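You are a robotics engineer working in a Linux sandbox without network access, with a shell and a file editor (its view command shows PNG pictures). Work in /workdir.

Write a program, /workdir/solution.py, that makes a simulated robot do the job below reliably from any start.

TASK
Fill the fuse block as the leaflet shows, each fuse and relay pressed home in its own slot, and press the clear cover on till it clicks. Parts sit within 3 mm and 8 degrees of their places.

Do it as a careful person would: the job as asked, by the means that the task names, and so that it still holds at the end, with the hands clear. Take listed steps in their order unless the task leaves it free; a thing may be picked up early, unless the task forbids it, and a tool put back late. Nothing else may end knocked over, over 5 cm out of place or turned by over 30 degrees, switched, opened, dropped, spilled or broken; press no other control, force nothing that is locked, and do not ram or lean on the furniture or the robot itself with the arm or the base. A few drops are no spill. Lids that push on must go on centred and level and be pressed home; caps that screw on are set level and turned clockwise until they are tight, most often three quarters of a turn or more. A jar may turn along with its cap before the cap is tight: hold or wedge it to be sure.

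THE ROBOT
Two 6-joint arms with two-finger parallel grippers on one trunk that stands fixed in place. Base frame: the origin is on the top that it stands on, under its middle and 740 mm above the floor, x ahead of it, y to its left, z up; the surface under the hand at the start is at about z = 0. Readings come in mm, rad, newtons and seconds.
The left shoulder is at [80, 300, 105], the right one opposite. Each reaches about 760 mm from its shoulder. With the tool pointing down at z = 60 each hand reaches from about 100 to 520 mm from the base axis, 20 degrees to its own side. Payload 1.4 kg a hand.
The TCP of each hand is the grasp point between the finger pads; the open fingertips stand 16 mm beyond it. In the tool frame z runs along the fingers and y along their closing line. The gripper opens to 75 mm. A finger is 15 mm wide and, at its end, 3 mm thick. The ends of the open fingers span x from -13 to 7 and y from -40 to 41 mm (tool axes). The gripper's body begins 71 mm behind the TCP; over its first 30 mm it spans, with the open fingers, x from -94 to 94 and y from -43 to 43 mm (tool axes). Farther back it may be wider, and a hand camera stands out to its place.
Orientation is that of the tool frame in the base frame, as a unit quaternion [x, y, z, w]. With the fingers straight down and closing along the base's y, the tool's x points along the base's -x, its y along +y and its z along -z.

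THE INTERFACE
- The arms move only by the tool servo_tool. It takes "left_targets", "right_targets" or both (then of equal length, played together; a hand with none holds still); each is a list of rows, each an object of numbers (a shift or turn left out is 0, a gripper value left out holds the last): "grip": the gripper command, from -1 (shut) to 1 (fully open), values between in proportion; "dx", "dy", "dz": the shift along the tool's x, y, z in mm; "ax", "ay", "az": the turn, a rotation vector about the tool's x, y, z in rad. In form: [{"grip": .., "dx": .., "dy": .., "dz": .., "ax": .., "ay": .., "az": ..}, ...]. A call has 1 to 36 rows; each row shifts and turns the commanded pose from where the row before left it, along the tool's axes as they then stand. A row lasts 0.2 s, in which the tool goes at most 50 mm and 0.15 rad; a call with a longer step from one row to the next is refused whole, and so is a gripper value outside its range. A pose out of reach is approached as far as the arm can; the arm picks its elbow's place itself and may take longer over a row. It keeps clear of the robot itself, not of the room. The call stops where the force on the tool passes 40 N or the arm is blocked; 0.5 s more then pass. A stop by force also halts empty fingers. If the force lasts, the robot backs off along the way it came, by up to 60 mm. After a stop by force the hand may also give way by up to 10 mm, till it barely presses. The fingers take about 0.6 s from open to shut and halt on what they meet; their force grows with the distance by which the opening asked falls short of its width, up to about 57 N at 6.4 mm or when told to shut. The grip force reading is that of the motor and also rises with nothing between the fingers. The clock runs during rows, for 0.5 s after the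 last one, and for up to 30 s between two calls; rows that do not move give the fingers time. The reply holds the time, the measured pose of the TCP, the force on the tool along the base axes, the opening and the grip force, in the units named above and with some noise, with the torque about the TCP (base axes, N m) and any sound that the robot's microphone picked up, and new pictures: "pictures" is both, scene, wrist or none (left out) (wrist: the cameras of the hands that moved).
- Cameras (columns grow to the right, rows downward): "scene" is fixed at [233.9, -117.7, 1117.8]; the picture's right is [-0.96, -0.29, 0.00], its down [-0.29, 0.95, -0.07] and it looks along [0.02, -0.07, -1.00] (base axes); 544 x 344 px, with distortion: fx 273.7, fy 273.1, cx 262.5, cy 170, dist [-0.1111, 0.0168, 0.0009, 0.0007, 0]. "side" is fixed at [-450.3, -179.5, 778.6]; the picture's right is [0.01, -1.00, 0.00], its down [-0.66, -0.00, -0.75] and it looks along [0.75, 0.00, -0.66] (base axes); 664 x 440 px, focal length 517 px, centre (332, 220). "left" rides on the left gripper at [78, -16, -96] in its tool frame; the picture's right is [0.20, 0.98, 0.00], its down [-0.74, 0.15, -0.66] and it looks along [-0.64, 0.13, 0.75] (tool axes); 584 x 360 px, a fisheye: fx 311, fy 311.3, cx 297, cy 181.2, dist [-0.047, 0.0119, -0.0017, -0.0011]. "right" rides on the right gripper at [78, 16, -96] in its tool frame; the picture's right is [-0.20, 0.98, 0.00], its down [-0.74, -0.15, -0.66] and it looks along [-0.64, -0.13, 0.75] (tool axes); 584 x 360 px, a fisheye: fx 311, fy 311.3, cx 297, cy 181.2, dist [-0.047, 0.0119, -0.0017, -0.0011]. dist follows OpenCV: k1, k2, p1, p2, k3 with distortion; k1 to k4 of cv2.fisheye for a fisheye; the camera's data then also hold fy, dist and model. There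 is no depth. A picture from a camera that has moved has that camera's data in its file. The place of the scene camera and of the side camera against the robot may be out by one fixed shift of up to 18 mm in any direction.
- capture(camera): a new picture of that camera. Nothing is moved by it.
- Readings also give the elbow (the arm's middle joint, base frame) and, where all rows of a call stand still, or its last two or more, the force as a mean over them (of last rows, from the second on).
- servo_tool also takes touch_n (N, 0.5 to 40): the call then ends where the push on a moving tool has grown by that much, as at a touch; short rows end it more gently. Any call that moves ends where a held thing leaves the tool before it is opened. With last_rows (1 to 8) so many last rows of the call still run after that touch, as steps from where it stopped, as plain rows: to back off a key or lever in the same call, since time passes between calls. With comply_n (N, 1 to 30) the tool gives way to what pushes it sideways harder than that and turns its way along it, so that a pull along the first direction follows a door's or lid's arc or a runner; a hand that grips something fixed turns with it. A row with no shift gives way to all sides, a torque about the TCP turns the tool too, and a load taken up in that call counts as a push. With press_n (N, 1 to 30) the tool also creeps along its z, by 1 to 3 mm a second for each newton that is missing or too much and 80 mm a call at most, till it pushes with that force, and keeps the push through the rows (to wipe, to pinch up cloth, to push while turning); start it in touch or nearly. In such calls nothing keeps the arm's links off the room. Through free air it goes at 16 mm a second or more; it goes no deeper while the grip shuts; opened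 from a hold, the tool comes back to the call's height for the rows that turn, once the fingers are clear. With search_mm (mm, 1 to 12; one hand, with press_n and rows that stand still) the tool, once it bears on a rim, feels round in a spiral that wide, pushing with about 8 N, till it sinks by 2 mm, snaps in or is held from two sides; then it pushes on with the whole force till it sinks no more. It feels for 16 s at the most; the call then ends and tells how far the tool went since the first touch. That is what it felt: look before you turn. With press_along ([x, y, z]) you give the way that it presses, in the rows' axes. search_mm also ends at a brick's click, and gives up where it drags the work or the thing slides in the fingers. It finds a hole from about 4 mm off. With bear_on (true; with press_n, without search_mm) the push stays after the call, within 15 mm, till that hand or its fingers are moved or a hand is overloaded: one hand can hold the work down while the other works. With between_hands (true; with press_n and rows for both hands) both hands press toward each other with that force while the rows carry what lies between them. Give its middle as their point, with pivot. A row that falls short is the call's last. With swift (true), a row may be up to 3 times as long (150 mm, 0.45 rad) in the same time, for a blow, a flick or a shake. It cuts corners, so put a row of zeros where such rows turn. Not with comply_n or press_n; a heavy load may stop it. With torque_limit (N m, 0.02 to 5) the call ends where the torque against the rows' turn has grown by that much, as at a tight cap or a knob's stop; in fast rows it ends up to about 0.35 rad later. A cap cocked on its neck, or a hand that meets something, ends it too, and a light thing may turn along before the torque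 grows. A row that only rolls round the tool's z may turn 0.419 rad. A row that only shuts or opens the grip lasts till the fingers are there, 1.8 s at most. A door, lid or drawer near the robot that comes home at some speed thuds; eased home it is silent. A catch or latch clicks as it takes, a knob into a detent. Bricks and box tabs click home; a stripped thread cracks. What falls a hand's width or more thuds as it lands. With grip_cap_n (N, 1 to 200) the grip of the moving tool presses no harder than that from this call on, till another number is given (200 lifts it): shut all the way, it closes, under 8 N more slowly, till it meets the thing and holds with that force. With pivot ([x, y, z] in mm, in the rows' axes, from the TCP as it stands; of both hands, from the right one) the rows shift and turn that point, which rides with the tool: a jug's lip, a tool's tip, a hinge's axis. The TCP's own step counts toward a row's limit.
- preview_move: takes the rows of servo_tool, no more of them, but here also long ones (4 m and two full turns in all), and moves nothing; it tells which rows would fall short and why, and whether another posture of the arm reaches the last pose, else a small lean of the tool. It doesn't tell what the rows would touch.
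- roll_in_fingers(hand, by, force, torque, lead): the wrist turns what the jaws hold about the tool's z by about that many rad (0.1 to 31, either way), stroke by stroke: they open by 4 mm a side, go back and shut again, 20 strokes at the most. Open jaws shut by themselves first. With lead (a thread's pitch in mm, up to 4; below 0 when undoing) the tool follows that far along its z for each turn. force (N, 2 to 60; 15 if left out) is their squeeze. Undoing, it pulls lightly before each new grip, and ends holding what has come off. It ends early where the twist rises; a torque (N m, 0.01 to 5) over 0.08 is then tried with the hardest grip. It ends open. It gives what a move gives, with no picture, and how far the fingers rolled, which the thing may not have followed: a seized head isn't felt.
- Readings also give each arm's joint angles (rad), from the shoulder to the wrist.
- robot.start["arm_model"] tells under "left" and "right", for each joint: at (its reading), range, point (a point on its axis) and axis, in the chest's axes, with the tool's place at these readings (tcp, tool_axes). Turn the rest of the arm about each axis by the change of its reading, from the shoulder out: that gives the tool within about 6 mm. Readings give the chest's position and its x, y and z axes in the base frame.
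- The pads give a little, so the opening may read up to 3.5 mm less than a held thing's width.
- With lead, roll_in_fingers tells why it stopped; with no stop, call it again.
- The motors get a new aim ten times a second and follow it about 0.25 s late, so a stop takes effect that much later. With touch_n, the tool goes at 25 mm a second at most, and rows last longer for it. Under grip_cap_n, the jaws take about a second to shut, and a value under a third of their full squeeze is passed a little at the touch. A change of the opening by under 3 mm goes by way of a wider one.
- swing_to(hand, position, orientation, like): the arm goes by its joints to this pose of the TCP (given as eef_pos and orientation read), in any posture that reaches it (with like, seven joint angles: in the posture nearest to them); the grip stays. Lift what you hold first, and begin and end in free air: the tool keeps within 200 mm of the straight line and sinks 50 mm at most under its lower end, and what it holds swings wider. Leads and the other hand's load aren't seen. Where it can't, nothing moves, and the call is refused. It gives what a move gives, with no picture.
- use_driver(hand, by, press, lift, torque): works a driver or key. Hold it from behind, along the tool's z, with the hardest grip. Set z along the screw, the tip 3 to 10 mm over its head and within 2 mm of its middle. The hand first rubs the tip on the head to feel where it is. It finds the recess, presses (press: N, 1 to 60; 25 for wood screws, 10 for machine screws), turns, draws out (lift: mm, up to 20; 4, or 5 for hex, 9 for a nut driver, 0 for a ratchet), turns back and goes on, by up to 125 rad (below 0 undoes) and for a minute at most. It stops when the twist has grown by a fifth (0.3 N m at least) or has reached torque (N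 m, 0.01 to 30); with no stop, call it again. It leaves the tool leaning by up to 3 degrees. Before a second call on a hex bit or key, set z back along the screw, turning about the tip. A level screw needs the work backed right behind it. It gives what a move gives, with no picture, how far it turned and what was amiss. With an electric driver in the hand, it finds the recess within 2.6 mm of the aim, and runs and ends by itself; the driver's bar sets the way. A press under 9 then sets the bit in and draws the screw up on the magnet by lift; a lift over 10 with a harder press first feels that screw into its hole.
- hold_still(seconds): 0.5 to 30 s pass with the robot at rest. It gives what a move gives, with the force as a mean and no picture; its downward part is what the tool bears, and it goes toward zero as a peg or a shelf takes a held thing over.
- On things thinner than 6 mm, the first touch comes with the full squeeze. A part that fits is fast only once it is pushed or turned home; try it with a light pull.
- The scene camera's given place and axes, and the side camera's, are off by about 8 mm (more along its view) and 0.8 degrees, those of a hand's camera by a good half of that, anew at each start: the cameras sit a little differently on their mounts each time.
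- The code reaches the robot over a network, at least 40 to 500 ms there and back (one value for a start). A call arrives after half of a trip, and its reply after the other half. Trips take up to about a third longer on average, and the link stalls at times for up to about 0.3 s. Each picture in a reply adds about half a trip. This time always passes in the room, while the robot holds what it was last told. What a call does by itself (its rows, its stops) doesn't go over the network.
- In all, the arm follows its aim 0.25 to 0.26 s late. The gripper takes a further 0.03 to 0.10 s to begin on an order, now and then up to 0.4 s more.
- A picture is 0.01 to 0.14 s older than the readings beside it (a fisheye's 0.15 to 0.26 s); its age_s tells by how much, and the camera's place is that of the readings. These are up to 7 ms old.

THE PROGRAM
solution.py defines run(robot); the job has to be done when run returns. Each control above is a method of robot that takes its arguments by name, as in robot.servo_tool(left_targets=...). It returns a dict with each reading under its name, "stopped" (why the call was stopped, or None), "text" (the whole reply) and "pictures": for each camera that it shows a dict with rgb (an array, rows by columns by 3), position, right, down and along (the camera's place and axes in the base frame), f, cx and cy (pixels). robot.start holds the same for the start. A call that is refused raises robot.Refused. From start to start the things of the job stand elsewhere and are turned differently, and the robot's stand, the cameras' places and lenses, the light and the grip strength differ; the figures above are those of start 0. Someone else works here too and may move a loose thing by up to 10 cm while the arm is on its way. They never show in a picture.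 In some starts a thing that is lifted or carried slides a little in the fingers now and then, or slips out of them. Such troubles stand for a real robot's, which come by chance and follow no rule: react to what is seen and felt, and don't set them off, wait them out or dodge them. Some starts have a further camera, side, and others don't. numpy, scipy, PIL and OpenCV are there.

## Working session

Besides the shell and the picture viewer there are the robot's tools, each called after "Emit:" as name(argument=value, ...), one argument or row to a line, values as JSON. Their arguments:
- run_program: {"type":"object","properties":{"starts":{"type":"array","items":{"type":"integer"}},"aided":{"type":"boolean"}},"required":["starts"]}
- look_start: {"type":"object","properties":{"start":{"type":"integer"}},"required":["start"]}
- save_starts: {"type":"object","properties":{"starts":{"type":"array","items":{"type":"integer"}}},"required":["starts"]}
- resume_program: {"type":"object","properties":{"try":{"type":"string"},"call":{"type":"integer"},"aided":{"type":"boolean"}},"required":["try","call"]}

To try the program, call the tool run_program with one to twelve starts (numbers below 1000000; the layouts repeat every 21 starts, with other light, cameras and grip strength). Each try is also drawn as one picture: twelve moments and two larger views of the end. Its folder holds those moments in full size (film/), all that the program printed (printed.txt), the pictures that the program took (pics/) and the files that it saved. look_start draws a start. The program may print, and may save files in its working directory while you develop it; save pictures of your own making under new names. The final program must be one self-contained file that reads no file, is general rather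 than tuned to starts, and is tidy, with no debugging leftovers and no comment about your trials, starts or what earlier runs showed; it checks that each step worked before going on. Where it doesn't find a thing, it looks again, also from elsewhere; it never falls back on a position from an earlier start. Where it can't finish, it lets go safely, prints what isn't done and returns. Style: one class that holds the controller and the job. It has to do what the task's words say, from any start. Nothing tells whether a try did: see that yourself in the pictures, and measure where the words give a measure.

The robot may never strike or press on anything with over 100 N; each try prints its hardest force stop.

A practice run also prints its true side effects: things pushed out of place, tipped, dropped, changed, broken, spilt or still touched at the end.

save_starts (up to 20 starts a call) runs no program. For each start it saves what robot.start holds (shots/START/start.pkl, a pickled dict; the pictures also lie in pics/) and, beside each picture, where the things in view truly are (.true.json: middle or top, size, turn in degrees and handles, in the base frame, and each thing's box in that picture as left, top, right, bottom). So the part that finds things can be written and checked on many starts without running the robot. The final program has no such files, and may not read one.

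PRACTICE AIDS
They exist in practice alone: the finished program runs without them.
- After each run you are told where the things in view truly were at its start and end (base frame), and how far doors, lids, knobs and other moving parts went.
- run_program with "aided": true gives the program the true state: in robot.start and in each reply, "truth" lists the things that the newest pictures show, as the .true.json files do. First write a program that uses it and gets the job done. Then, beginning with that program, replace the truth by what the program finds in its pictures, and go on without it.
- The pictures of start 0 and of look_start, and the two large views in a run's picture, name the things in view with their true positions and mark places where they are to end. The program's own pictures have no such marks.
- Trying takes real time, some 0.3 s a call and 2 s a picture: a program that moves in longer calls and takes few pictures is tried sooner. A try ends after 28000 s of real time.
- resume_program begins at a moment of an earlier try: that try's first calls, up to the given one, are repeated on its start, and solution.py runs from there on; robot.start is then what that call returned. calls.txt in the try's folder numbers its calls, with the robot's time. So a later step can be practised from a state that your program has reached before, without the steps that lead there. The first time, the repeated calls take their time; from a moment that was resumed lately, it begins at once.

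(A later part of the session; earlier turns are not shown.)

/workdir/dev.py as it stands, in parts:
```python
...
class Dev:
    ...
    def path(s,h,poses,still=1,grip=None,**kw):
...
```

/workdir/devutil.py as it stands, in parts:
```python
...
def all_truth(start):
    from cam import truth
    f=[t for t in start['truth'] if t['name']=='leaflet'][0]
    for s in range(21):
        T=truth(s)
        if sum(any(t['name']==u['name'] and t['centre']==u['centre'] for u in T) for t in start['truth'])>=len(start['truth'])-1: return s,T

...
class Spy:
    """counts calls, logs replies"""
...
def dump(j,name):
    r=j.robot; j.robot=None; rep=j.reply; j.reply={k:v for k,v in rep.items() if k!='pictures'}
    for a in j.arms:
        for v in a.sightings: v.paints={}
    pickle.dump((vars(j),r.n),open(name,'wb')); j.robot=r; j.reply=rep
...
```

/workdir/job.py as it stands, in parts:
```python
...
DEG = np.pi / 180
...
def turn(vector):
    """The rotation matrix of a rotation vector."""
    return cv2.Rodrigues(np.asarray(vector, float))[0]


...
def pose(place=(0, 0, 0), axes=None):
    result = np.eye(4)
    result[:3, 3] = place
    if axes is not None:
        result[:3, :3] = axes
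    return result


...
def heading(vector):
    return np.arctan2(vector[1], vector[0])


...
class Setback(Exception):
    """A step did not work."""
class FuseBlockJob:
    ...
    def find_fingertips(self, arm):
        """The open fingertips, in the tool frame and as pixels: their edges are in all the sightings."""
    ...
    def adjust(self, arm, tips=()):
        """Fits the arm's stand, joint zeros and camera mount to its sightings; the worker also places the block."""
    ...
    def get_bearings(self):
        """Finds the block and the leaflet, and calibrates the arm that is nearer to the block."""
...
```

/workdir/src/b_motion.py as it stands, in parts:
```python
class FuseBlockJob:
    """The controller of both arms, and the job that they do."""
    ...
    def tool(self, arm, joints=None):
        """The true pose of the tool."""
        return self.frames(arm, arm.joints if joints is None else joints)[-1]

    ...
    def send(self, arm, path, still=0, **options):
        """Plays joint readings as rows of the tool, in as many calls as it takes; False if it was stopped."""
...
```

```bash
cd /workdir && cat src/b_motion.py
```

```text
class FuseBlockJob:
    """The controller of both arms, and the job that they do."""

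    def __init__(self, robot):
        self.robot = robot
        self.reply = robot.start
        self.random = np.random.default_rng(0)
        self.arms = [self.make_arm(name, sign) for name, sign in (("right", 1), ("left", -1))]
        self.worker = self.helper = None
        self.block = self.leaflet = self.cover = None
        self.holders, self.parts = [], []
        self.face, self.face_patches = self.draw_face()

    # ---- The arms' state ----

    def make_arm(self, name, sign):
        model = self.reply["arm_model"][name]
        base = np.array([*np.round(model["point"][0][:2], -1), round(self.reply["chest position"][2])])
        arm = Record(name=name, sign=sign, base=base, stand=pose(base), offsets=np.zeros(6), mount_error=np.zeros(6),
                     stand_error=np.zeros(5), lag=USUAL_LAG.copy(), opening=FULL_OPENING, load=np.zeros((0, 3)),
                     sightings=[], calibrated=False)
        arm.command, arm.joints = self.read_joints(arm), self.read_joints(arm)
        arm.mount = inverse(self.nominal(arm, arm.command)) @ self.make_view(self.reply["pictures"][name]).pose
        return arm

    def read_joints(self, arm):
        """The joint readings, with both arms counted alike and sharpened by the finer reading of the TCP."""
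        read = self.reply[arm.name + "_joint angles"]
        joints = np.array([arm.sign * read[0], read[1], read[3], read[4],
                           arm.sign * (read[5] - np.pi / 2), arm.sign * read[6]])
        lever = slopes(lambda values: self.nominal(arm, values)[:3, 3], joints)
        missing = self.reply[arm.name + "_eef_pos"] - self.nominal(arm, joints)[:3, 3]
        return joints + lever.T @ np.linalg.solve(lever @ lever.T + 1e4 * np.eye(3), missing)

    def take_reply(self, arm, reply, path=()):
        """Notes where the joints are now; the first one trails its motor on the side that it came from."""
        self.reply = reply
        read, swing = self.read_joints(arm), arm.joints[0]
        for angle in [joints[0] for joints in path if abs(joints[0] - read[0]) > 0.015] + [read[0]]:
            swing = np.clip(swing, angle - BACKLASH, angle + BACKLASH)
        arm.joints = np.r_[swing, read[1:]]

    @staticmethod
    def nominal(arm, joints):
        """The pose of the tool as the robot itself reckons it."""
        return chain(pose(arm.base), joints)[-1]

    @staticmethod
    def frames(arm, joints):
        return chain(arm.stand, joints + arm.offsets + sag(joints))

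    def tool(self, arm, joints=None):
        """The true pose of the tool."""
        return self.frames(arm, arm.joints if joints is None else joints)[-1]

    def camera(self, arm, joints=None):
        return self.tool(arm, joints) @ arm.mount @ nudge(arm.mount_error)

    @staticmethod
    def joints_for(arm, tool, spare=0.04):
        """The joint readings at which the tool truly has a pose, or None if it is out of reach."""
        joints = solve_joints(arm.stand, tool)
        if joints is None:
            return None
        joints = joints - arm.offsets
        joints = joints - sag(joints)
        inside = (joints > LOWER + spare).all() and (joints < UPPER - spare).all() and joints[2] > 0.45
        return joints if inside else None

    def width(self, arm):
        return self.reply[arm.name + "_width"]

    # ---- Keeping clear ----

    @staticmethod
    def finger_points(opening):
        points = []
        for z, back, thickness in FINGER_PROFILE:
            for x in np.linspace(back, FINGER_FRONT, 2 + int((FINGER_FRONT - back) / 12)):
                points += [(x, side * (opening / 2 + y), z) for side in (-1, 1) for y in (0, thickness)]
        return np.array(points)

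    def hand_points(self, arm, opening):
        """Points on the outside of the gripper and its camera, in the tool frame."""
        body = [(x, y, z) for x in np.linspace(-92, 8, 5) for y in np.linspace(-43, 43, 5) for z in (-60, -95)]
        eye = arm.mount[:3, 3]
        stalk = np.linspace((-10, 0, -105), eye, 5)
        housing = apply(arm.mount, corners((-13, -13, -22), (13, 13, 3)))
        return np.vstack([self.finger_points(opening), body, stalk, housing])

    @staticmethod
    def link_balls(frames):
        """Balls that hold the arm's links, from the elbow to the gripper's motor: middles and radii."""
        forearm = apply(frames[2], np.linspace((-60, 0, 0), (-60, 0, 245), 6))
        wrist = np.vstack([frames[3][:3, 3], apply(frames[3], [(-45, 0, 74), (0, 0, 74)]),
                           apply(frames[5], [(0, 0, 30), (0, 0, 60)])])
        return np.vstack([forearm, wrist]), np.r_[np.full(6, 42), 42, 38, 38, 32, 32]

    def room(self, arm, joints, solids, hand):
        """How far the arm stays from the solids and from the rest of the robot."""
        frames = self.frames(arm, joints)
        balls, radii = self.link_balls(frames)
        points = np.vstack([apply(frames[-1], hand), balls])
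        radii = np.r_[np.zeros(len(hand)), radii]
        gaps = distance_to_solids(points, solids)
        gaps = np.minimum(gaps, distance_to_rod(points, 0 * Z, 1200 * Z) - 40)
        gaps = np.minimum(gaps, distance_to_rod(points, 0 * Z, 60 * Z) - 52)
        for other in self.arms:
            post = distance_to_rod(points, other.base * (1, 1, 0), other.base) - 48
            if other is arm:
                post = np.minimum(post, distance_to_rod(points, frames[1][:3, 3], frames[2][:3, 3]) - 38)
                post[len(hand):len(hand) + 7] = np.inf
            else:
                theirs = self.frames(other, other.command)
                spine = [frame[:3, 3] for frame in theirs[1:4]] + [apply(theirs[-1], (0, 0, -50))]
                for start, end, radius in zip(spine, spine[1:], (50, 80, 115)):
                    post = np.minimum(post, distance_to_rod(points, start, end) - radius)
            gaps = np.minimum(gaps, post)
        return (gaps - radii).min()

    def furniture(self):
        """The solids that the arm passes over on its way, taken tall enough for any part on them."""
        solids = [solid(pose(), (-2000, -2000, -100), (2000, 2000, 40))]
        solids.append(solid(self.block, (-100, -65, -FACE_Z), (100, 65, 30)))
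        if self.cover is not None:
            solids.append(solid(self.cover, (-105, -70, 0), (105, 70, 68)))
        return solids + self.backdrop()

    def backdrop(self):
        """The solids of the leaflet and of the wall behind it."""
        board = self.leaflet @ pose(axes=turn(-X * 27 * DEG))
        return [solid(board, (-213, -2, -10), (213, 150, 300)),
                solid(self.block, (-2000, BENCH_HIGH[1], -100), (2000, 900, 2000))]

    # ---- Moving ----

    def send(self, arm, path, still=0, **options):
        """Plays joint readings as rows of the tool, in as many calls as it takes; False if it was stopped."""
        frames = [self.nominal(arm, joints) for joints in [arm.command] + list(path)]
        rows = [dict(zip(("dx", "dy", "dz", "ax", "ay", "az"), map(float, difference(a, b))))
                for a, b in zip(frames, frames[1:])] + [{"dx": 0.0} for _ in range(still)]
        rows[0]["grip"] = 2 * arm.opening / FULL_OPENING - 1
        pictures = options.pop("pictures", "none")
        for first in range(0, len(rows), 36):
            last = first + 36 >= len(rows)
            reply = self.robot.servo_tool(**{arm.name + "_targets": rows[first:first + 36]},
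                                          pictures=pictures if last else "none", **options)
            self.take_reply(arm, reply, path[first:first + 36])
            if reply["stopped"]:
                arm.command = arm.joints
                return False
        if len(path):
            arm.command = path[-1]
        return True

    def in_steps(self, arm, start, goal, stride=30.0, twist=0.13):
        """The joint readings on the straight way between two postures, a row apart."""
        count = 1
        while True:
            path = np.linspace(start, goal, count + 1)
            frames = [self.nominal(arm, joints) for joints in path]
            steps = np.array([difference(a, b) for a, b in zip(frames, frames[1:])])
            excess = max(np.linalg.norm(steps[:, :3], axis=1).max() / stride,
                         np.linalg.norm(steps[:, 3:], axis=1).max() / twist)
            if excess <= 1:
                return list(path[1:])
            count = int(count * excess) + 1

    def route(self, arm, goal):
        """Postures that lead to the goal in free air, or None: straight, over a rise, or along random trees."""
        solids = self.furniture()
        hand = np.vstack([self.hand_points(arm, max(arm.opening, self.width(arm))), arm.load])
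        ends = [min(self.room(arm, joints, solids, hand), 15) - 2 for joints in (arm.command, goal)]

        def free(start, end):
            for joints in self.random.permutation(np.linspace(start, end, 2 + int(np.abs(end - start).max() / 0.04))):
                near = [np.abs(joints - end).max() for end in (arm.command, goal)]
                needed = min(13, *(gap + 40 * away for gap, away in zip(ends, near)))
                if self.room(arm, joints, solids, hand) < needed:
                    return False
            return True

        def raised(joints, by):
            return np.clip(joints + by * np.array([0, -0.35, 0, 0.1, 0, 0]), LOWER + 0.05, UPPER - 0.05)

        for stops in ([], [raised((arm.command + goal) / 2, 0.4)], [raised(arm.command, 0.4), raised(goal, 0.4)]):
            stops = [arm.command] + stops + [goal]
            if all(free(a, b) for a, b in zip(stops, stops[1:])):
                return stops
        trees = ([[arm.command]], [[goal]])
        for attempt in range(1500):
            tree, other = trees[attempt % 2], trees[1 - attempt % 2]
            aim = self.random.uniform((-2.4, -1.0, 0.6, 0.2, -0.9, -1.9), (2.4, 0.8, 2.5, 1.5, 0.9, 1.9))
            branch = min(tree, key=lambda stops: np.linalg.norm((stops[-1] - aim)[:5]))
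            new = branch[-1] + unit(aim - branch[-1]) * self.random.uniform(0.15, 0.7)
            if not (LOWER < new).all() or not (new < UPPER).all() or not free(branch[-1], new):
                continue
            tree.append(branch + [new])
            meeting = min(other, key=lambda stops: np.linalg.norm((stops[-1] - new)[:5]))
            if free(new, meeting[-1]):
                stops = (tree[-1] + meeting[::-1])[::1 - 2 * (attempt % 2)]
                short = [stops.pop(0)]
                while stops:
                    stops = stops[next((i for i in range(len(stops) - 1, 0, -1) if free(short[-1], stops[i])), 0):]
                    short.append(stops.pop(0))
                return short
        return None

    def travel(self, arm, goal, **options):
        """Takes the arm through free air to a posture."""
        stops = self.route(arm, goal)
        if stops is None:
            raise Setback("there is no clear way")
        path = [joints for a, b in zip(stops, stops[1:]) for joints in self.in_steps(arm, a, b)]
        if not self.send(arm, path, **options):
            raise Setback("the arm was stopped on its way")

    def glide(self, arm, goal, stride=15.0, **options):
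        """Takes the tool in a straight line to a pose; False if it was stopped."""
        start = self.tool(arm, arm.command)
        step = difference(start, goal)
        count = int(max(np.linalg.norm(step[:3]) / stride, np.linalg.norm(step[3:]) / 0.1)) + 1
        path = [self.joints_for(arm, start @ nudge(step * (i + 1) / count), 0.0) for i in range(count)]
        if any(joints is None for joints in path):
            raise Setback("a pose is out of reach")
        return self.send(arm, path, **options)

    def set_opening(self, arm, opening, **options):
        arm.opening = float(np.clip(opening, 0, FULL_OPENING))
        self.send(arm, [], still=2, **options)


    def settle(self, arm, goal, tolerance=0.6, tries=5):
        """Brings the tool to a pose by the same short way down, again and again, aiming off by what it missed."""
        target, above = self.joints_for(arm, goal, 0.0), self.joints_for(arm, shifted(goal, 10 * Z), 0.0)
        if target is None or above is None:
            raise Setback("a pose is out of reach")
        above = above + SIDEWAYS
        for attempt in range(tries):
            path = self.in_steps(arm, arm.command, above + arm.lag, 15) + list(np.linspace(above, target, 4) + arm.lag)
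            if not self.send(arm, path, still=1):
                raise Setback("the arm was stopped on its way")
            miss = apply(self.tool(arm), TIP) - apply(goal, TIP)
            if np.linalg.norm(miss * (1, 1, 0.5)) < tolerance * (1 + 0.1 * attempt):
                return
            arm.lag = np.clip(arm.lag + (0.8 if attempt == 0 else 0.5) * (target - arm.joints), -0.04, 0.04)

    def move_by(self, arm, shift, stride=4.0, **options):
        """Shifts the commanded pose in a straight line; False if the arm was stopped."""
        return self.glide(arm, shifted(self.tool(arm, arm.command), shift), stride, **options)
```

```bash
cd /workdir && cat src/c_calib.py src/d_scene.py
```

```text
    # ---- Pictures ----

    @staticmethod
    def make_view(picture):
        left, _, right = np.linalg.svd(np.stack([picture[key] for key in ("right", "down", "along")], 1))
        rgb = np.asarray(picture["rgb"], np.float32)
        return Record(rgb=rgb, grey=cv2.cvtColor(rgb, cv2.COLOR_RGB2GRAY),
                      pose=pose(picture["position"], left @ right),
                      focal=np.array([picture["f"], picture.get("fy", picture["f"])]),
                      centre=np.array([picture["cx"], picture["cy"]]),
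                      dist=np.r_[picture.get("dist", ()), np.zeros(5)], fisheye=picture.get("model") == "fisheye",
                      arm=None, free=np.ones(rgb.shape[:2], np.float32), paints={})

    def look(self, arm):
        """A view from a hand's camera, taken at rest, with its true pose and the gripper masked out."""
        self.send(arm, [], still=1, pictures="wrist")
        view = self.make_view(self.reply["pictures"][arm.name])
        view.arm, view.joints, view.opening = arm, arm.joints, self.width(arm)
        view.pose = self.camera(arm, view.joints)
        self.mask_gripper(view)
        return view

    def mask_gripper(self, view):
        arm = view.arm
        camera = arm.mount @ nudge(arm.mount_error)
        hidden = np.zeros(view.grey.shape, np.uint8)
        pieces = [np.array([(x, side * (view.opening / 2 + y), z) for z, back, thickness in pair
                            for x in (back, FINGER_FRONT) for y in (-0.5, thickness)])
                  for side in (-1, 1) for pair in zip(FINGER_PROFILE, FINGER_PROFILE[1:])]
        pieces += [corners((-98, y, -95), (9, y + 13, -55)) for y in range(-65, 65, 13)]
        for piece in pieces:
            cv2.fillConvexPoly(hidden, cv2.convexHull(np.round(project(view, piece, camera)).astype(np.int32)), 1)
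        reach = 3 if arm.calibrated else 41
        view.free = 1 - cv2.dilate(hidden, np.ones((reach, reach), np.uint8)).astype(np.float32)

    def viewpoint(self, arm, target, distance, axes, up=0.25):
        """The posture that shows a target from a distance, `up` rad from the picture's middle, or None."""
        sight = axes @ arm.mount[:3, :3] @ (0, -np.sin(up), np.cos(up))
        joints = self.joints_for(arm, pose(target - distance * sight - axes @ arm.mount[:3, 3], axes), 0.06)
        if joints is None or sight[2] > -0.4:
            return None
        hand = np.vstack([self.hand_points(arm, FULL_OPENING), arm.load])
        return joints if self.room(arm, joints, self.furniture(), hand) > (12 if arm.calibrated else 35) else None

    # ---- The block, and calibrating the arms on it ----

    @staticmethod
    def draw_face():
        """The block's face as its sockets are printed, and the patches of it that can be matched."""
        points = grid(MAP_SIZE, 4 * MAP_SCALE)
        face, patches = np.full(points.shape[:2], 22, np.float32), []

        def paint(x, y, width, depth, grey):
            face[np.ix_(np.abs(points[:, 0, 1] - y) < depth / 2, np.abs(points[0, :, 0] - x) < width / 2)] = grey

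        for kind, _, x, y in PLAN:
            (width, depth), slots = SOCKETS[kind]
            paint(x, y, width, depth, 60)
            for dx, dy, wide, deep in slots:
                paint(x + dx, y + dy, wide + 2.4, deep + 2.4, 130)
                paint(x + dx, y + dy, wide, deep, 19)
            if kind == "relay":
                paint(x, y - 14.4, 22.2, 2.2, 175)
            patches.append((x, y + 1.5, width + 6, depth + 3))
        face = cv2.resize(face, None, fx=0.25, fy=0.25, interpolation=cv2.INTER_AREA)
        return cv2.GaussianBlur(face, (0, 0), 1.5), patches

    def learn_labels(self, views):
        """Adds the printed labels to the face, so that it is known with the sockets filled."""
        points = apply(self.block, grid(MAP_SIZE, MAP_SCALE))
        total, weights = self.face * 1e-9, 1e-9
        for view in views:
            pixels = project(view, points, self.block @ view.in_block)
            sight = apply(self.block, view.in_block[:3, 3]) - points
            distance = np.linalg.norm(sight, axis=-1)
            weight = sample(view.free, pixels) * (sight[..., 2] / distance * (150 / distance) ** 2) ** 3
            total, weights = total + weight * sample(view.grey, pixels), weights + weight
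        self.face = (total / weights).astype(np.float32)
        self.face_patches += [(x, y - SOCKETS[kind][0][1] / 2 - 5, 32, 9) for kind, _, x, y in PLAN]

    def search_block(self, view, middle, reach, yaws):
        """Score and pose of the best match of the whole block within reach of a place."""
        scale = 0.5
        points = grid(PLATE_SIZE, scale)
        template = np.zeros(points.shape[:2], np.float32)
        inside = (np.abs(points[..., :2]) < np.array(FACE_SIZE) / 2).all(-1)
        face = cv2.GaussianBlur(self.face, (0, 0), 4)
        template[inside] = sample(face, (points[inside][:, :2] + np.array(MAP_SIZE) / 2) * MAP_SCALE)
        for kind, _, x, y in PLAN:
            template[(np.abs(points[..., :2] - (x, y - SOCKETS[kind][0][1] / 2 - 5, )) < (13, 2.5)).all(-1)] = 100
        template[~inside] = 80
        template = cv2.GaussianBlur(template, (0, 0), 1)[4:-4, 13:-13]
        area = grid(np.array(template.shape[::-1]) / scale + 2 * reach, scale)
        best = (-1.0, None)
        for yaw in yaws:
            frame = pose((*middle[:2], FACE_Z), turn(Z * yaw))
            pixels = project(view, apply(frame, area))
            image, free = sample(view.grey, pixels), sample(view.free, pixels)
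            level = np.percentile(image[free > 0.5], 60) if free.max() > 0.5 else 1
            image = np.where(free > 0.5, np.minimum(image, 1.3 * level), 0.5 * level).astype(np.float32)
            score, offset = best_match(cv2.GaussianBlur(image, (0, 0), 0.7), template)
            if score > best[0]:
                best = (score, frame @ pose((*offset / scale, 0)))
        return best

    def sight_block(self, view, block, reaches=(4, 1.5)):
        """Fits the camera's pose in the block's frame to the printed face; False if too little of it shows."""
        camera = inverse(block) @ view.pose
        for reach in reaches:
            points, pixels = [], []
            for x, y, width, depth in self.face_patches:
                patch = grid((width, depth), MAP_SCALE) + (x, y, 0)
                template = sample(self.face, (patch[..., :2] + np.array(MAP_SIZE) / 2) * MAP_SCALE - 0.5)
                window = grid((np.array(template.shape[::-1]) + 2 * round(reach * MAP_SCALE)) / MAP_SCALE, MAP_SCALE)
                score, offset = best_match(sample(view.grey, project(view, window + (x, y, 0), camera)), template)
                shift = np.r_[offset / MAP_SCALE, 0]
                if score > 0.7 and sample(view.free, project(view, patch[::3, ::3] + shift, camera)).min() > 0.5:
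                    points.append((x, y, 0))
                    pixels.append(project(view, shift + (x, y, 0), camera))
            if len(points) < 5 or np.linalg.svd(points - np.mean(points, 0))[1][1] < 15:
                return False

            def misses(values, start=camera):
                return (project(view, points, start @ nudge(values)) - pixels).ravel()

            fit = least_squares(lambda values: np.r_[misses(values), values / (50, 50, 50, 0.3, 0.3, 0.3)],
                                np.zeros(6), loss="cauchy", f_scale=0.5, x_scale=(1, 1, 1, 0.005, 0.005, 0.005))
            camera = camera @ nudge(fit.x)
        if np.median(np.abs(fit.fun[:-6])) > 0.3:
            return False
        view.in_block, view.spread = camera, 0.2 ** 2 * np.linalg.inv(fit.jac.T @ fit.jac)
        return True

    def find_fingertips(self, arm):
        """The open fingertips, in the tool frame and as pixels: their edges are in all the sightings."""
        lens, camera = arm.sightings[0], arm.mount @ nudge(arm.mount_error)
        slope = [np.linalg.norm(np.gradient(view.rgb, axis=(0, 1)), axis=(0, 3)) for view in arm.sightings]
        image = np.mean([np.sqrt(each) for each in slope], 0) ** 2
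        tips = []
        for side in (-1, 1):
            mark = np.array([FINGER_FRONT, side * FULL_OPENING / 2, 16])
            pixel = project(lens, mark, camera)
            outline = np.array([(x, side * (FULL_OPENING / 2 + y), z) for z, back, thickness in FINGER_PROFILE[:4]
                                for x in (back, FINGER_FRONT) for y in (0, thickness - 1)])
            hull = cv2.convexHull(np.round((project(lens, outline, camera) - pixel + (20, 10)) * 4 - 0.5).astype(np.int32))
            template = cv2.polylines(np.zeros((160, 160), np.float32), [hull], True, 1.0, 3)
            template = cv2.GaussianBlur(cv2.resize(template, (40, 40), interpolation=cv2.INTER_AREA), (0, 0), 0.9)
            window = sample(image, pixel + (0, 10) + grid((110, 110), 1)[..., :2])
            score, offset = best_match(window, template)
            if score > 0.5:
                tips.append((mark, pixel + offset))
        return tips

    def adjust(self, arm, tips=()):
        """Fits the arm's stand, joint zeros and camera mount to its sightings; the worker also places the block."""
        block, leads = self.block, arm is self.worker
        usual = np.r_[np.array([100, 100, 0.2]) * (1 if leads else 1e-6), np.array([0.4, 0.7, 0.7, 1.5, 1.5, 2.5]) * DEG,
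                      np.full(3, 4.0), np.full(3, 0.6 * DEG), np.full(2, 1e-4 if leads else 12), 3, DEG, DEG]
        weights = []
        for view in arm.sightings:
            here = self.camera(arm, view.joints)
            play = slopes(lambda joints: difference(here, self.camera(arm, joints)), view.joints)
            play = play * DEG * np.array([0.06, 0.04, 0.04, 0.06, 0.05, 0.06])
            weights.append(np.linalg.cholesky(np.linalg.inv(view.spread + play @ play.T)).T)

        def misses(scaled):
            place, arm.offsets, arm.mount_error, arm.stand_error = np.split(scaled * usual, (3, 9, 15))
            self.block = block @ pose((*place[:2], 0), turn(Z * place[2]))
            arm.stand = pose(arm.base) @ nudge(np.r_[arm.stand_error, 0])
            result = [weight @ difference(self.camera(arm, view.joints), self.block @ view.in_block)
                      for view, weight in zip(arm.sightings, weights)]
            result += [(project(arm.sightings[0], mark, arm.mount @ nudge(arm.mount_error)) - pixel) / 0.5
                       for mark, pixel in tips]
            return np.concatenate(result + [scaled])

        start = np.r_[np.zeros(3), arm.offsets, arm.mount_error, arm.stand_error] / usual
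        fit = least_squares(misses, start, loss="soft_l1", f_scale=2.0, max_nfev=30)
        return np.sqrt(np.mean(misses(fit.x) ** 2))

    def calibration_posture(self, arm, used):
        """The posture showing the block that differs most from those used so far."""
        options = []
        outward = heading(self.block[:3, 3] - arm.base)
        for _ in range(1500):
            axes = downward(outward + self.random.uniform(-2.0, 2.0), self.random.uniform(-0.5, 0.7),
                            self.random.uniform(-0.7, 0.7))
            joints = self.viewpoint(arm, self.block[:3, 3], self.random.uniform(170, 330), axes, 0.3)
            if joints is not None and apply(inverse(self.block), self.camera(arm, joints)[:3, 3])[2] > 120:
                options.append(joints)
            if len(options) == 40:
                break
        if not options:
            raise Setback("the %s hand cannot look at the block" % arm.name)
        if not used:
            return min(options, key=lambda joints: self.camera(arm, joints)[2, 2] + abs(joints[5]) / 3)
        return max(options, key=lambda joints: np.linalg.norm((used - joints) * (2, 2, 2, 2, 1.5, 0.8), axis=1).min())

    def calibrate(self, arm, wanted=10):
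        """Looks at the block from many sides, to learn where the hand truly is for what its joints read."""
        self.set_opening(arm, FULL_OPENING)
        used = []
        for _ in range(3 * wanted):
            used.append(self.calibration_posture(arm, used))
            try:
                self.travel(arm, used[-1], still=1)
            except Setback:
                continue
            view = self.look(arm)
            yaw = heading(self.block[:, 0])
            wide = len(arm.sightings) < 2
            _, block = self.search_block(view, self.block[:3, 3], 70 if wide else 20,
                                         yaw + DEG * (np.arange(-9, 10, 1.5) if wide else np.arange(-2, 3, 2)))
            if not self.sight_block(view, block, (7, 3, 1.5)):
                continue
            arm.sightings.append(view)
            tips = self.find_fingertips(arm) if len(arm.sightings) >= 4 else ()
            arm.calibrated = self.adjust(arm, tips) < 2 and len(tips) == 2
            if arm.calibrated and len(arm.sightings) >= wanted:
                return
        if not arm.calibrated:
            raise Setback("the %s hand could not be calibrated on the block" % arm.name)

    # ---- The table ----

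    @staticmethod
    def balance(view, frame):
        """Adds to a view its colours as they would be with the mat at its usual green."""
        points = apply(frame, grid((900, 700), 0.1) * (1, 1, 0)) * (1, 1, 0)
        pixels = project(view, points)
        colours = sample(view.rgb, pixels)[sample(view.free, pixels) > 0.99]
        tints = np.log(colours[:, ::2] + 2) - np.log(colours[:, 1:2] + 2)
        green = (tints[:, 0] < -0.2) & (tints[:, 1] < -0.08) & (colours[:, 1] > 25)
        mat = np.median(colours[green], 0) if green.sum() > 30 else MAT
        view.colours = view.rgb * (MAT / mat).astype(np.float32)
        tint = np.log(view.colours[..., ::2] + 4) - np.log(view.colours[..., 1:2] + 4)
        view.off_mat = np.linalg.norm(tint - np.log((MAT[::2] + 4) / (MAT[1] + 4)), axis=-1).astype(np.float32)

    def find_leaflet(self, view, block):
        """The middle of the leaflet's lower edge: where white board rises from the mat behind the block."""
        white = (view.off_mat > 0.2) & (view.colours.min(-1) > MAT[1])
        evidence = cv2.GaussianBlur((white * 1.0 - (view.off_mat < 0.15)).astype(np.float32) * view.free, (0, 0), 1)
        slope = np.array([0, np.sin(27 * DEG), np.cos(27 * DEG)])
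        row, column = np.linspace(-200, 200, 21)[:, None] * X, np.linspace(10, 130, 9)[:, None] * slope
        points = np.vstack([row + 8 * slope, column - 203 * X, column + 203 * X,
                            row - 8 * Y, column - 220 * X, column + 220 * X])
        signs = np.repeat((1, -1), len(points) // 2)
        best = (-np.inf, block @ pose((0, 270, -FACE_Z)))
        for size, scale, yaws in (((500, 340), 1 / 8, np.arange(-24, 25, 2)), ((20, 16), 0.5, np.arange(-2, 2.1, 0.5))):
            middle, places = best[1], grid(size, scale).reshape(-1, 3)
            for yaw in yaws:
                axes = turn(Z * yaw * DEG)
                scores = sample(evidence, project(view, apply(middle, places[:, None] + points @ axes.T))) @ signs
                if scores.max() > best[0]:
                    best = (scores.max(), middle @ pose(places[scores.argmax()], axes))
        return best[0] / len(points), best[1]
```

```bash
cd /workdir && cat src/e_fit.py src/y_job.py devutil.py build.sh; cat solution.py; cat tmp/mont.py
```

```text
    # ---- Fitting shapes to pictures ----

    @staticmethod
    def paint(view, colour):
        """How much each pixel of a balanced view has a colour, from 0 to 1."""
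        if colour not in view.paints:
            hue, saturation, value = cv2.split(cv2.cvtColor(cv2.GaussianBlur(view.colours, (0, 0), 0.6), cv2.COLOR_RGB2HSV))
            if colour in HUES:
                off = np.abs((hue - HUES[colour] + 180) % 360 - 180)
                near = ramp(off, 30, 20) if colour in ("green", "blue") else ramp(off, 14, 9)
                amount = near * ramp(saturation - 8 / (value + 1), 0.38, 0.54)
            elif colour == "black":
                amount = ramp(value, 55, 35) * ramp(view.off_mat, 0.08, 0.2)
            else:
                amount = ramp(view.off_mat, 0.1, 0.24) * ramp(saturation, 0.4, 0.3) * ramp(value, 25, 45)
            view.paints[colour] = amount.astype(np.float32)
        return view.paints[colour]

    def in_sight(self, view, points):
        """Which points are in the picture and not behind the gripper."""
        pixels = project(view, points)
        inside = ((pixels > 4) & (pixels < np.array(view.grey.shape[::-1]) - 5)).all(-1)
        if view.arm is None or not len(points):
            return inside
        eye = (view.arm.mount @ nudge(view.arm.mount_error))
        local = apply(eye @ inverse(view.pose), points)
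        levels = np.r_[np.arange(17.0, -30, -1.5), np.arange(-30, -90, -5)]
        share = (levels - local[:, 2:]) / (eye[2, 3] - local[:, 2:] + 1e-9)
        x, y = (local[:, axis, None] + share * (eye[axis, 3] - local[:, axis, None]) for axis in (0, 1))
        z, back, thickness = np.array(FINGER_PROFILE[::-1]).T
        beside = np.abs(y) - view.opening / 2
        finger = (beside > -1) & (beside < np.interp(levels, z, thickness) + 1)
        blocked = (finger | (levels < -55) & (np.abs(y) < 66)) & (share > 0) & (share < 1)
        return inside & ~(blocked & (x < FINGER_FRONT + 1) & (x > np.interp(levels, z, back) - 1)).any(1)

    def outline(self, view, shape, frame, blades=True):
        """The visible points on a shape's outline: their numbers, their pixels and the way outward from these."""
        eye = apply(inverse(frame), view.pose[:3, 3])
        facing = (shape.faces @ eye - (shape.faces * shape.points[:, None]).sum(-1)) > 0
        chosen = np.flatnonzero((facing[:, 0] != facing[:, 1]) & (shape.on_body | blades))
        chosen = chosen[~hidden_by(shape.boxes, shape.points[chosen], eye)]
        chosen = chosen[self.in_sight(view, apply(frame, shape.points[chosen]))]
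        points = shape.points[chosen]
        pixels, along, out = project(view, apply(frame, [points, points + 0.1 * shape.ways[chosen],
                                                         points + 0.1 * shape.faces[chosen].sum(1)]))
        across = unit((along - pixels)[:, ::-1] * (1, -1))
        return chosen, pixels, across * np.sign(((out - pixels) * across).sum(1))[:, None]

    def find_edges(self, view, pixels, outward, reach, colour=None):
        """How far out from each pixel an edge lies, and how clear it is; with a colour, the edge of that colour."""
        steps = np.arange(-reach - 2, reach + 2.1, 0.5)
        spots = pixels[:, None] + outward[:, None] * steps[:, None]
        if colour:
            total = np.cumsum(sample(self.paint(view, colour), spots), 1)
            scores = (2 * total[:, 4:-4] - total[:, :-8] - total[:, 8:]) / 4
        else:
            line = sample(view.colours, spots)
            scores = np.linalg.norm(line[:, 5:-3] - line[:, 3:-5], axis=-1) / 40
        steps, rows = steps[4:-4], np.arange(len(pixels))
        best = (scores * (1 - 0.4 * (steps / reach) ** 2))[:, 1:-1].argmax(1) + 1
        before, peak, after = (scores[rows, best + i] for i in (-1, 0, 1))
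        fraction = np.clip((before - after) / np.minimum(2 * (before - 2 * peak + after), -1e-6), -1, 1)
        return steps[best] + 0.5 * fraction - 0.25 * bool(colour), ramp(peak, 0.12, 0.5) * (np.abs(fraction) < 1)

    def fit_shape(self, views, shape, frame, colour, prior, reaches=(6, 3, 0, 0, 0)):
        """Moves a shape until its outline lies on the edges in the views; gives its pose, its spread and the views.

        prior gives weighted misses for a pose. A reach in pixels seeks the colour's border, 0 any edge close by.
        All views but the last may shift a little, since the arm's pose is not known to the pixel.
        """
        given, count = views, len(views)
        views = [Record(**vars(view)) for view in given]
        usual = np.r_[np.full(3, 10.0), np.ones(3), np.tile((1.5, 1.5, 0.12), count - 1), 0.01, 0.01, 0.12]
        for reach in reaches:
            rows, misses, weights = [], [], []
            for index, view in enumerate(views):
                chosen, pixels, outward = self.outline(view, shape, frame, blades=not reach)
                if not len(chosen):
                    continue
                miss, clear = self.find_edges(view, pixels, outward, reach or 2, colour if reach else None)
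                points = shape.points[chosen]
                moved = project(view, apply(frame, points + 0.01 * np.eye(3)[:, None])) - pixels
                shift = (moved * outward).sum(-1).T / 0.01
                own = np.kron(np.arange(count) == index, np.c_[outward, np.ones(len(chosen))])
                rows.append(np.hstack([shift, np.cross(points, shift), own]))
                misses.append(miss)
                weights.append(clear * np.where(shape.on_body[chosen], 1, 0.5))
            if not rows:
                return frame, np.diag(usual[:6] ** 2), views
            rows, misses, weights = np.vstack(rows), np.concatenate(misses), np.concatenate(weights)
            pull = slopes(lambda values: prior(frame @ nudge(values)), np.zeros(6))
            known = np.diag(usual ** -2)
            known[:6, :6] += pull.T @ pull
            shifts = np.ravel([(*(view.centre - first.centre), 0) for view, first in zip(views, given)])
            back = np.r_[pull.T @ prior(frame), shifts / usual[6:] ** 2]
            step, scale = np.zeros(len(usual)), 0.3 + 0.25 * reach
            for widening in (4, 2, 1, 1):
                trust = weights / (1 + ((misses - rows @ step) / (scale * widening)) ** 2) / (2 * scale) ** 2
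                information = known + rows.T @ (rows * trust[:, None])
                step = np.linalg.solve(information, rows.T @ (trust * misses) - back)
            frame = frame @ nudge(step)
            for view, shift in zip(views, step[6:].reshape(-1, 3)):
                view.centre = view.centre + shift[:2]
        return frame, np.linalg.inv(information)[:6, :6], views

    def agreement(self, views, shape, frame):
        """The shares of the body's outline and of the blades' outline that lie on edges in the views."""
        scores, on_body = [np.zeros(0)], [np.zeros(0, bool)]
        for view in views:
            chosen, pixels, outward = self.outline(view, shape, frame)
            if len(chosen):
                miss, clear = self.find_edges(view, pixels, outward, 2)
                scores.append(clear * ramp(np.abs(miss), 1.5, 0.5))
                on_body.append(shape.on_body[chosen])
        scores, on_body = np.concatenate(scores), np.concatenate(on_body)
        return tuple((scores[chosen].sum() + 0.6) / (chosen.sum() + 3) for chosen in (on_body, ~on_body))

    def overlap(self, view, shape, frame, colour):
        """How well the body's silhouette covers a patch of its colour, and no less than that patch."""
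        pixels = project(view, apply(frame, shape.corners[:8]))
        low = np.clip(pixels.min(0) - 6, 0, view.grey.shape[::-1]).astype(int)
        high = np.clip(pixels.max(0) + 7, 0, view.grey.shape[::-1]).astype(int)
        window = np.s_[low[1]:high[1], low[0]:high[0]]
        amount, free = self.paint(view, colour)[window], view.free[window]
        if not amount.size:
            return 0.0
        inside = np.zeros(amount.shape, np.uint8)
        cv2.fillConvexPoly(inside, cv2.convexHull(np.round((pixels - low) * 16).astype(np.int32)), 1, shift=4)
        return float((amount * inside * free).sum() / ((np.maximum(amount, inside) * free).sum() + 10))

    # ---- The job ----

    def park(self, arm):
        """Folds an arm and turns it away from the block."""
        goal = np.array([-arm.sign * 1.95, -0.4, 1.7, 1.3, 0, 0])
        if np.abs(arm.command - goal).max() > 0.1:
            self.travel(arm, goal)

    def get_bearings(self):
        """Finds the block and the leaflet, and calibrates the arm that is nearer to the block."""
        view = self.make_view(self.reply["pictures"]["scene"])
        _, self.block = self.search_block(view, np.array([300.0, 0]), 480, np.arange(0, 360, 5) * DEG)
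        self.balance(view, self.block)
        _, self.leaflet = self.find_leaflet(view, self.block)
        behind = inverse(self.block) @ self.leaflet
        self.worker, self.helper = sorted(self.arms, key=lambda arm: np.linalg.norm(self.block[:3, 3] - arm.base))
        self.park(self.helper)
        self.calibrate(self.worker, 10)
        self.leaflet = self.block @ behind

import sys,pickle,copy,time; sys.path[:0]=['/workdir','/workdir/tmp']
from job import *
import job
np.set_printoptions(precision=2,suppress=True,linewidth=200)
def slim(v):
    d={k:x for k,x in vars(v).items() if k not in('grey','colours','off_mat','arm','free','rgb','paints')}
    d['rgb']=v.rgb.astype(np.uint8); d['free']=v.free.astype(np.uint8); d['arm']=v.arm.name if v.arm else None
    return d
def fat(d):
    v=Record(**d); v.rgb=v.rgb.astype(np.float32); v.free=v.free.astype(np.float32); v.grey=cv2.cvtColor(v.rgb,cv2.COLOR_RGB2GRAY); v.paints={}; return v
def all_truth(start):
    from cam import truth
    f=[t for t in start['truth'] if t['name']=='leaflet'][0]
    for s in range(21):
        T=truth(s)
        if sum(any(t['name']==u['name'] and t['centre']==u['centre'] for u in T) for t in start['truth'])>=len(start['truth'])-1: return s,T

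def offline(L):
    j=FuseBlockJob.__new__(FuseBlockJob); j.arms=L['arms']; j.block=L['block']; j.leaflet=L.get('leaflet'); j.holders=[]; j.parts=[]; j.cover=None
    j.face,j.face_patches=j.draw_face(); j.random=np.random.default_rng(0)
    return j
def wake(j,d):
    v=fat(d); v.arm=next((a for a in j.arms if a.name==d['arm']),None); j.balance(v,j.block); return v
def overlay(j,v,shape,frame,h=40,s=4,centre=None,flip=True):
    c=project(v,apply(frame,shape.middle) if centre is None else centre).round().astype(int)
    im=cv2.copyMakeBorder(v.rgb.astype(np.uint8)[:,:,::-1],400,400,400,400,0)
    c=np.clip(c,-200,700); im=im[c[1]+400-h:c[1]+400+h,c[0]+400-h:c[0]+400+h]
    im=cv2.resize(im,None,fx=s,fy=s,interpolation=cv2.INTER_CUBIC)
    ch,px,out=j.outline(v,shape,frame)
    for k,p in zip(ch,px): cv2.circle(im,tuple((((p-c+h+0.5)*s-0.5)*16).astype(int)),14,(0,255,255) if shape.on_body[k] else (255,0,255),-1,cv2.LINE_AA,4)
    return im[::-1,::-1].copy() if flip else im

class Spy:
    """counts calls, logs replies"""
    def __init__(s,robot,n=0): s.robot=robot; s.start=robot.start; s.n=n; s.Refused=robot.Refused; s.log=[]
    def __getattr__(s,k):
        def f(**kw):
            r=getattr(s.robot,k)(**kw); s.n+=1; return r
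        return f
def dump(j,name):
    r=j.robot; j.robot=None; rep=j.reply; j.reply={k:v for k,v in rep.items() if k!='pictures'}
    for a in j.arms:
        for v in a.sightings: v.paints={}
    pickle.dump((vars(j),r.n),open(name,'wb')); j.robot=r; j.reply=rep
def restore(robot,name,cls=None):
    d,n=pickle.load(open(name,'rb')); cls=cls or FuseBlockJob; j=cls.__new__(cls); vars(j).update(d); j.robot=Spy(robot,n); return j
cd /workdir; cat src/[a-z]_*.py > job.py
import sys; sys.path.insert(0,'/workdir')
from devutil import *
def run(robot):
    out=open('out.txt','w'); j=FuseBlockJob(Spy(robot)); s,T=all_truth(robot.start)
    c=[t for t in T if 'cover' in t['name']][0]; j.cover=pose([*c['centre'][:2],0],turn(Z*c['yaw']*DEG))
    a=j.arms[1]; print(a.command/DEG,file=out); old=j.route
    def route(arm,goal):
        r=old(arm,goal); print(np.array(r)/DEG,file=out); return r
    j.route=route
    try: j.get_bearings()
    except Setback: print(j.reply['text'],j.reply['stopped'],a.joints/DEG,j.leaflet,file=out)
import cv2,sys,numpy as np
def mont(files,cols,scale=1,out='tmp/m.png',labels=None):
    ims=[cv2.imread(f) if isinstance(f,str) else f for f in files]
    ims=[cv2.resize(i,None,fx=scale,fy=scale,interpolation=cv2.INTER_CUBIC) for i in ims]
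    h=max(i.shape[0] for i in ims); w=max(i.shape[1] for i in ims)
    rows=(len(ims)+cols-1)//cols
    M=np.zeros((rows*h,cols*w,3),np.uint8)
    for k,i in enumerate(ims):
        M[k//cols*h:k//cols*h+i.shape[0],k%cols*w:k%cols*w+i.shape[1]]=i
        if labels: cv2.putText(M,str(labels[k]),(k%cols*w+3,k//cols*h+14),0,0.5,(0,255,255),1)
    cv2.imwrite(out,M)
if __name__=='__main__':
    mont(sys.argv[4:],int(sys.argv[2]),float(sys.argv[3]),sys.argv[1],labels=[f.split('/')[-1] for f in sys.argv[4:]])
```

```bash
cd /workdir && cat > solution.py <<'EOF'
import sys; sys.path.insert(0,'/workdir')
from devutil import *
def run(robot):
    out=open('out.txt','w'); j=FuseBlockJob(Spy(robot)); s,T=all_truth(robot.start)
    c=[t for t in T if 'cover' in t['name']][0]; j.cover=pose([*c['centre'][:2],0],turn(Z*c['yaw']*DEG))
    t0=time.process_time()
    j.get_bearings(); a=j.worker; j.T=T
    print('block',j.block[:3,3],heading(j.block[:,0])/DEG,'offs',a.offsets/DEG,'mount',a.mount_error[:3],a.mount_error[3:]/DEG,'res',j.adjust(a,j.find_fingertips(a)),len(a.sightings),file=out)
    print('t',j.reply['t'],'cpu',time.process_time()-t0,file=out)
    j.send(a,[],still=1); dump(j,'state.pkl'); print(j.robot.n,file=out); j.send(a,[],still=1)
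EOF
sh build.sh
```

```text
(no output)
```

Emit:
run_program(
  starts=[10],
  aided=true,
)

```text
start 10: the program ran to its end; ended at 70 s after 25 calls; force stops 0; side effects: none; picture: runs/012_start10/film.png
truly, at the start (base frame, mm): red small fuse middle [175.0, 104.0, 10.0], turned -43.0 degrees; blue small fuse middle [375.0, -5.0, 10.0], turned -67.0 degrees; yellow small fuse middle [156.0, -106.0, 10.0], turned -125.0 degrees; blue small fuse middle [93.0, -99.0, 10.0], turned -39.0 degrees; red small fuse middle [283.0, 1.0, 10.0], turned 143.0 degrees; green maxi fuse middle [387.0, -65.0, 5.0], turned -149.0 degrees; orange maxi fuse middle [264.0, -371.0, 5.0], turned -163.0 degrees; green maxi fuse middle [111.0, -51.0, 5.0], turned 40.0 degrees; white cube relay middle [281.0, -301.0, 19.0], turned 118.0 degrees; grey cube relay middle [574.0, -218.0, 19.0], turned -126.0 degrees; grey cube relay middle [417.0, -430.0, 19.0], turned -123.0 degrees; clear fuse cover middle [645.0, -380.0, 33.0], turned 131.0 degrees; relay holder middle [534.0, -442.0, 9.0], turned -45.0 degrees; leaflet middle [564.0, -21.0, 133.0], turned -45.0 degrees; fuse holder middle [180.0, -32.0, 9.0], turned -45.0 degrees
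truly, at the end (base frame, mm): red small fuse middle [175.0, 104.0, 10.0], turned -43.0 degrees; blue small fuse middle [346.0, -67.0, 3.0], turned -36.0 degrees; yellow small fuse middle [156.0, -106.0, 10.0], turned -125.0 degrees; blue small fuse middle [93.0, -99.0, 10.0], turned -39.0 degrees; red small fuse middle [283.0, 1.0, 10.0], turned 143.0 degrees; green maxi fuse middle [394.0, -107.0, 5.0], turned -126.0 degrees; orange maxi fuse middle [264.0, -371.0, 5.0], turned -163.0 degrees; green maxi fuse middle [111.0, -51.0, 5.0], turned 40.0 degrees; white cube relay middle [281.0, -301.0, 19.0], turned 118.0 degrees; grey cube relay middle [573.0, -222.0, 19.0], turned -124.0 degrees; grey cube relay middle [417.0, -430.0, 19.0], turned -123.0 degrees; clear fuse cover middle [645.0, -380.0, 33.0], turned 131.0 degrees; fuse holder middle [180.0, -32.0, 9.0], turned -45.0 degrees; leaflet middle [558.0, -73.0, 133.0], turned -33.0 degrees; relay holder middle [534.0, -442.0, 9.0], turned -45.0 degrees
```

View /workdir/runs/012_start10/film.png

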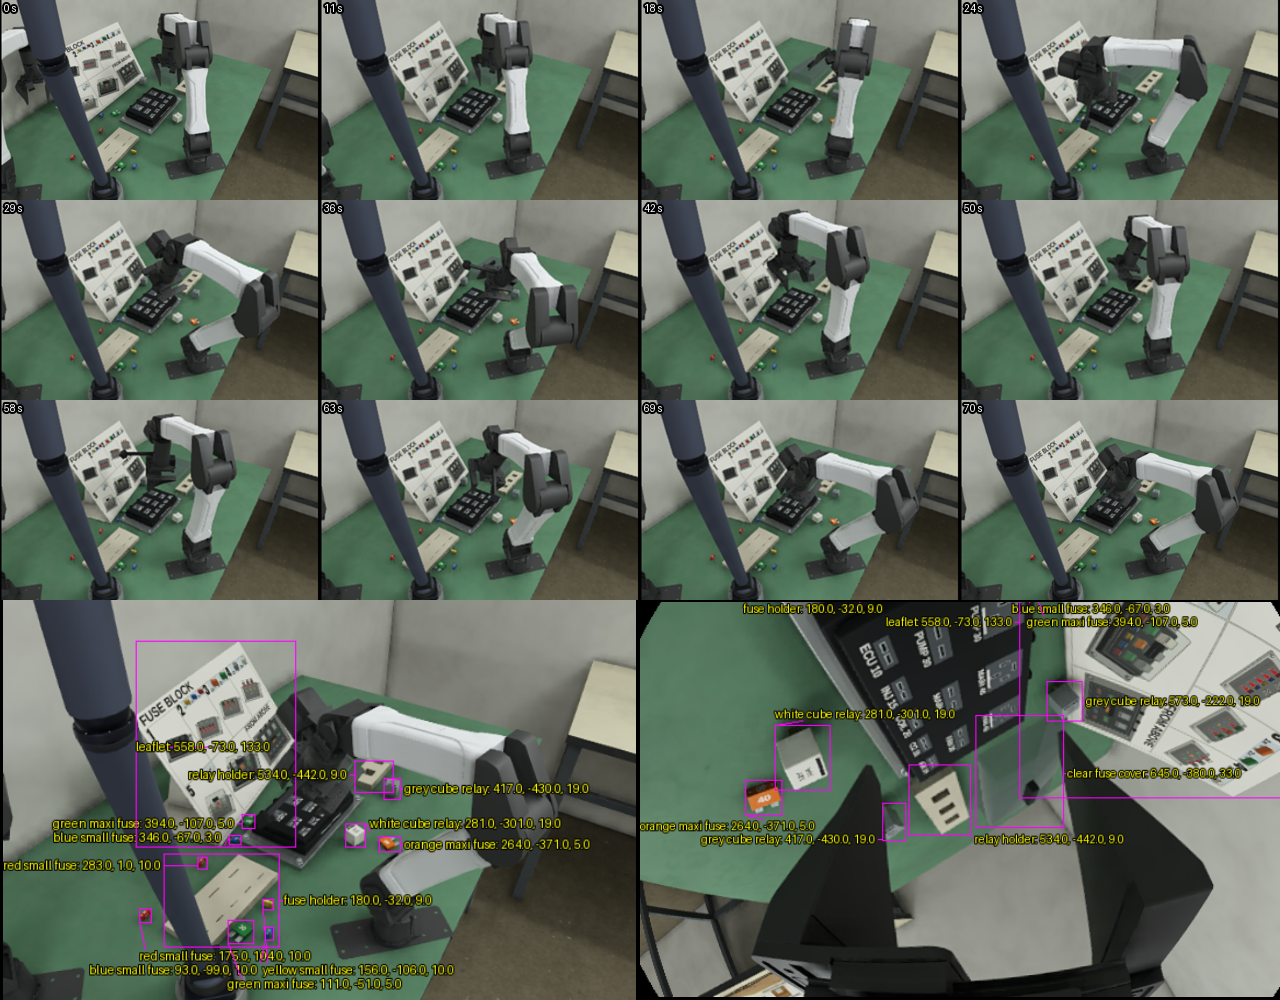

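```bash
cd /workdir/runs/012_start10 && cat out.txt; cat calls.txt | cut -c1-200; cat printed.txt; ls film
```

```text
block [ 386.06 -213.85   44.  ] -44.875210093993196 offs [-0.    0.24 -0.39 -2.92 -1.34  1.34] mount [1.15 2.57 3.61] [-0.42 -0.18  0.19] res 0.6636495386744375 10
t 67.4 cpu 6.812668542
24
1 10.5 s servo_tool
2 14.0 s servo_tool
3 15.1 s servo_tool
4 17.9 s servo_tool
5 18.8 s servo_tool
6 22.8 s servo_tool
7 23.7 s servo_tool
8 28.6 s servo_tool
9 29.4 s servo_tool
10 36.5 s servo_tool
11 37.4 s servo_tool
12 42.3 s servo_tool
13 43.2 s servo_tool
14 46.3 s servo_tool
15 47.2 s servo_tool
16 49.6 s servo_tool
17 50.5 s servo_tool
18 57.7 s servo_tool
19 58.5 s servo_tool
20 62.7 s servo_tool
21 63.6 s servo_tool
22 66.5 s servo_tool
23 67.4 s servo_tool
24 69.0 s servo_tool
25 69.8 s servo_tool
00_0s.png
01_11s.png
02_18s.png
03_24s.png
04_29s.png
05_36s.png
06_42s.png
07_50s.png
08_58s.png
09_63s.png
10_69s.png
11_70s.png
```

```bash
cd /workdir && python3 tmp/mont.py tmp/m.png 2 1 runs/012_start10/film/00_0s.png runs/012_start10/film/01_11s.png && cat > solution.py <<'EOF'
import sys; sys.path.insert(0,'/workdir')
from devutil import *
def run(robot):
    out=open('out.txt','w'); j=FuseBlockJob(Spy(robot)); s,T=all_truth(robot.start)
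    c=[t for t in T if 'cover' in t['name']][0]; j.cover=pose([*c['centre'][:2],0],turn(Z*c['yaw']*DEG))
    old=j.send
    def send(arm,path,still=0,**o):
        for k in range(0,len(path),3):
            old(arm,path[k:k+3],pictures='scene')
            L=[t for t in j.reply['truth'] if t['name']=='leaflet']
            print(round(j.reply['t'],1),arm.joints/DEG,j.tool(arm)[:3,3],L[0]['centre'] if L else None,j.reply['stopped'],j.reply['text'][-100:] if 'lean' in j.reply['text'] else '',file=out)
        raise Setback()
    j.send=send
    try: j.get_bearings()
    except Setback: print(j.leaflet,file=out)
EOF
```

```text
(no output)
```

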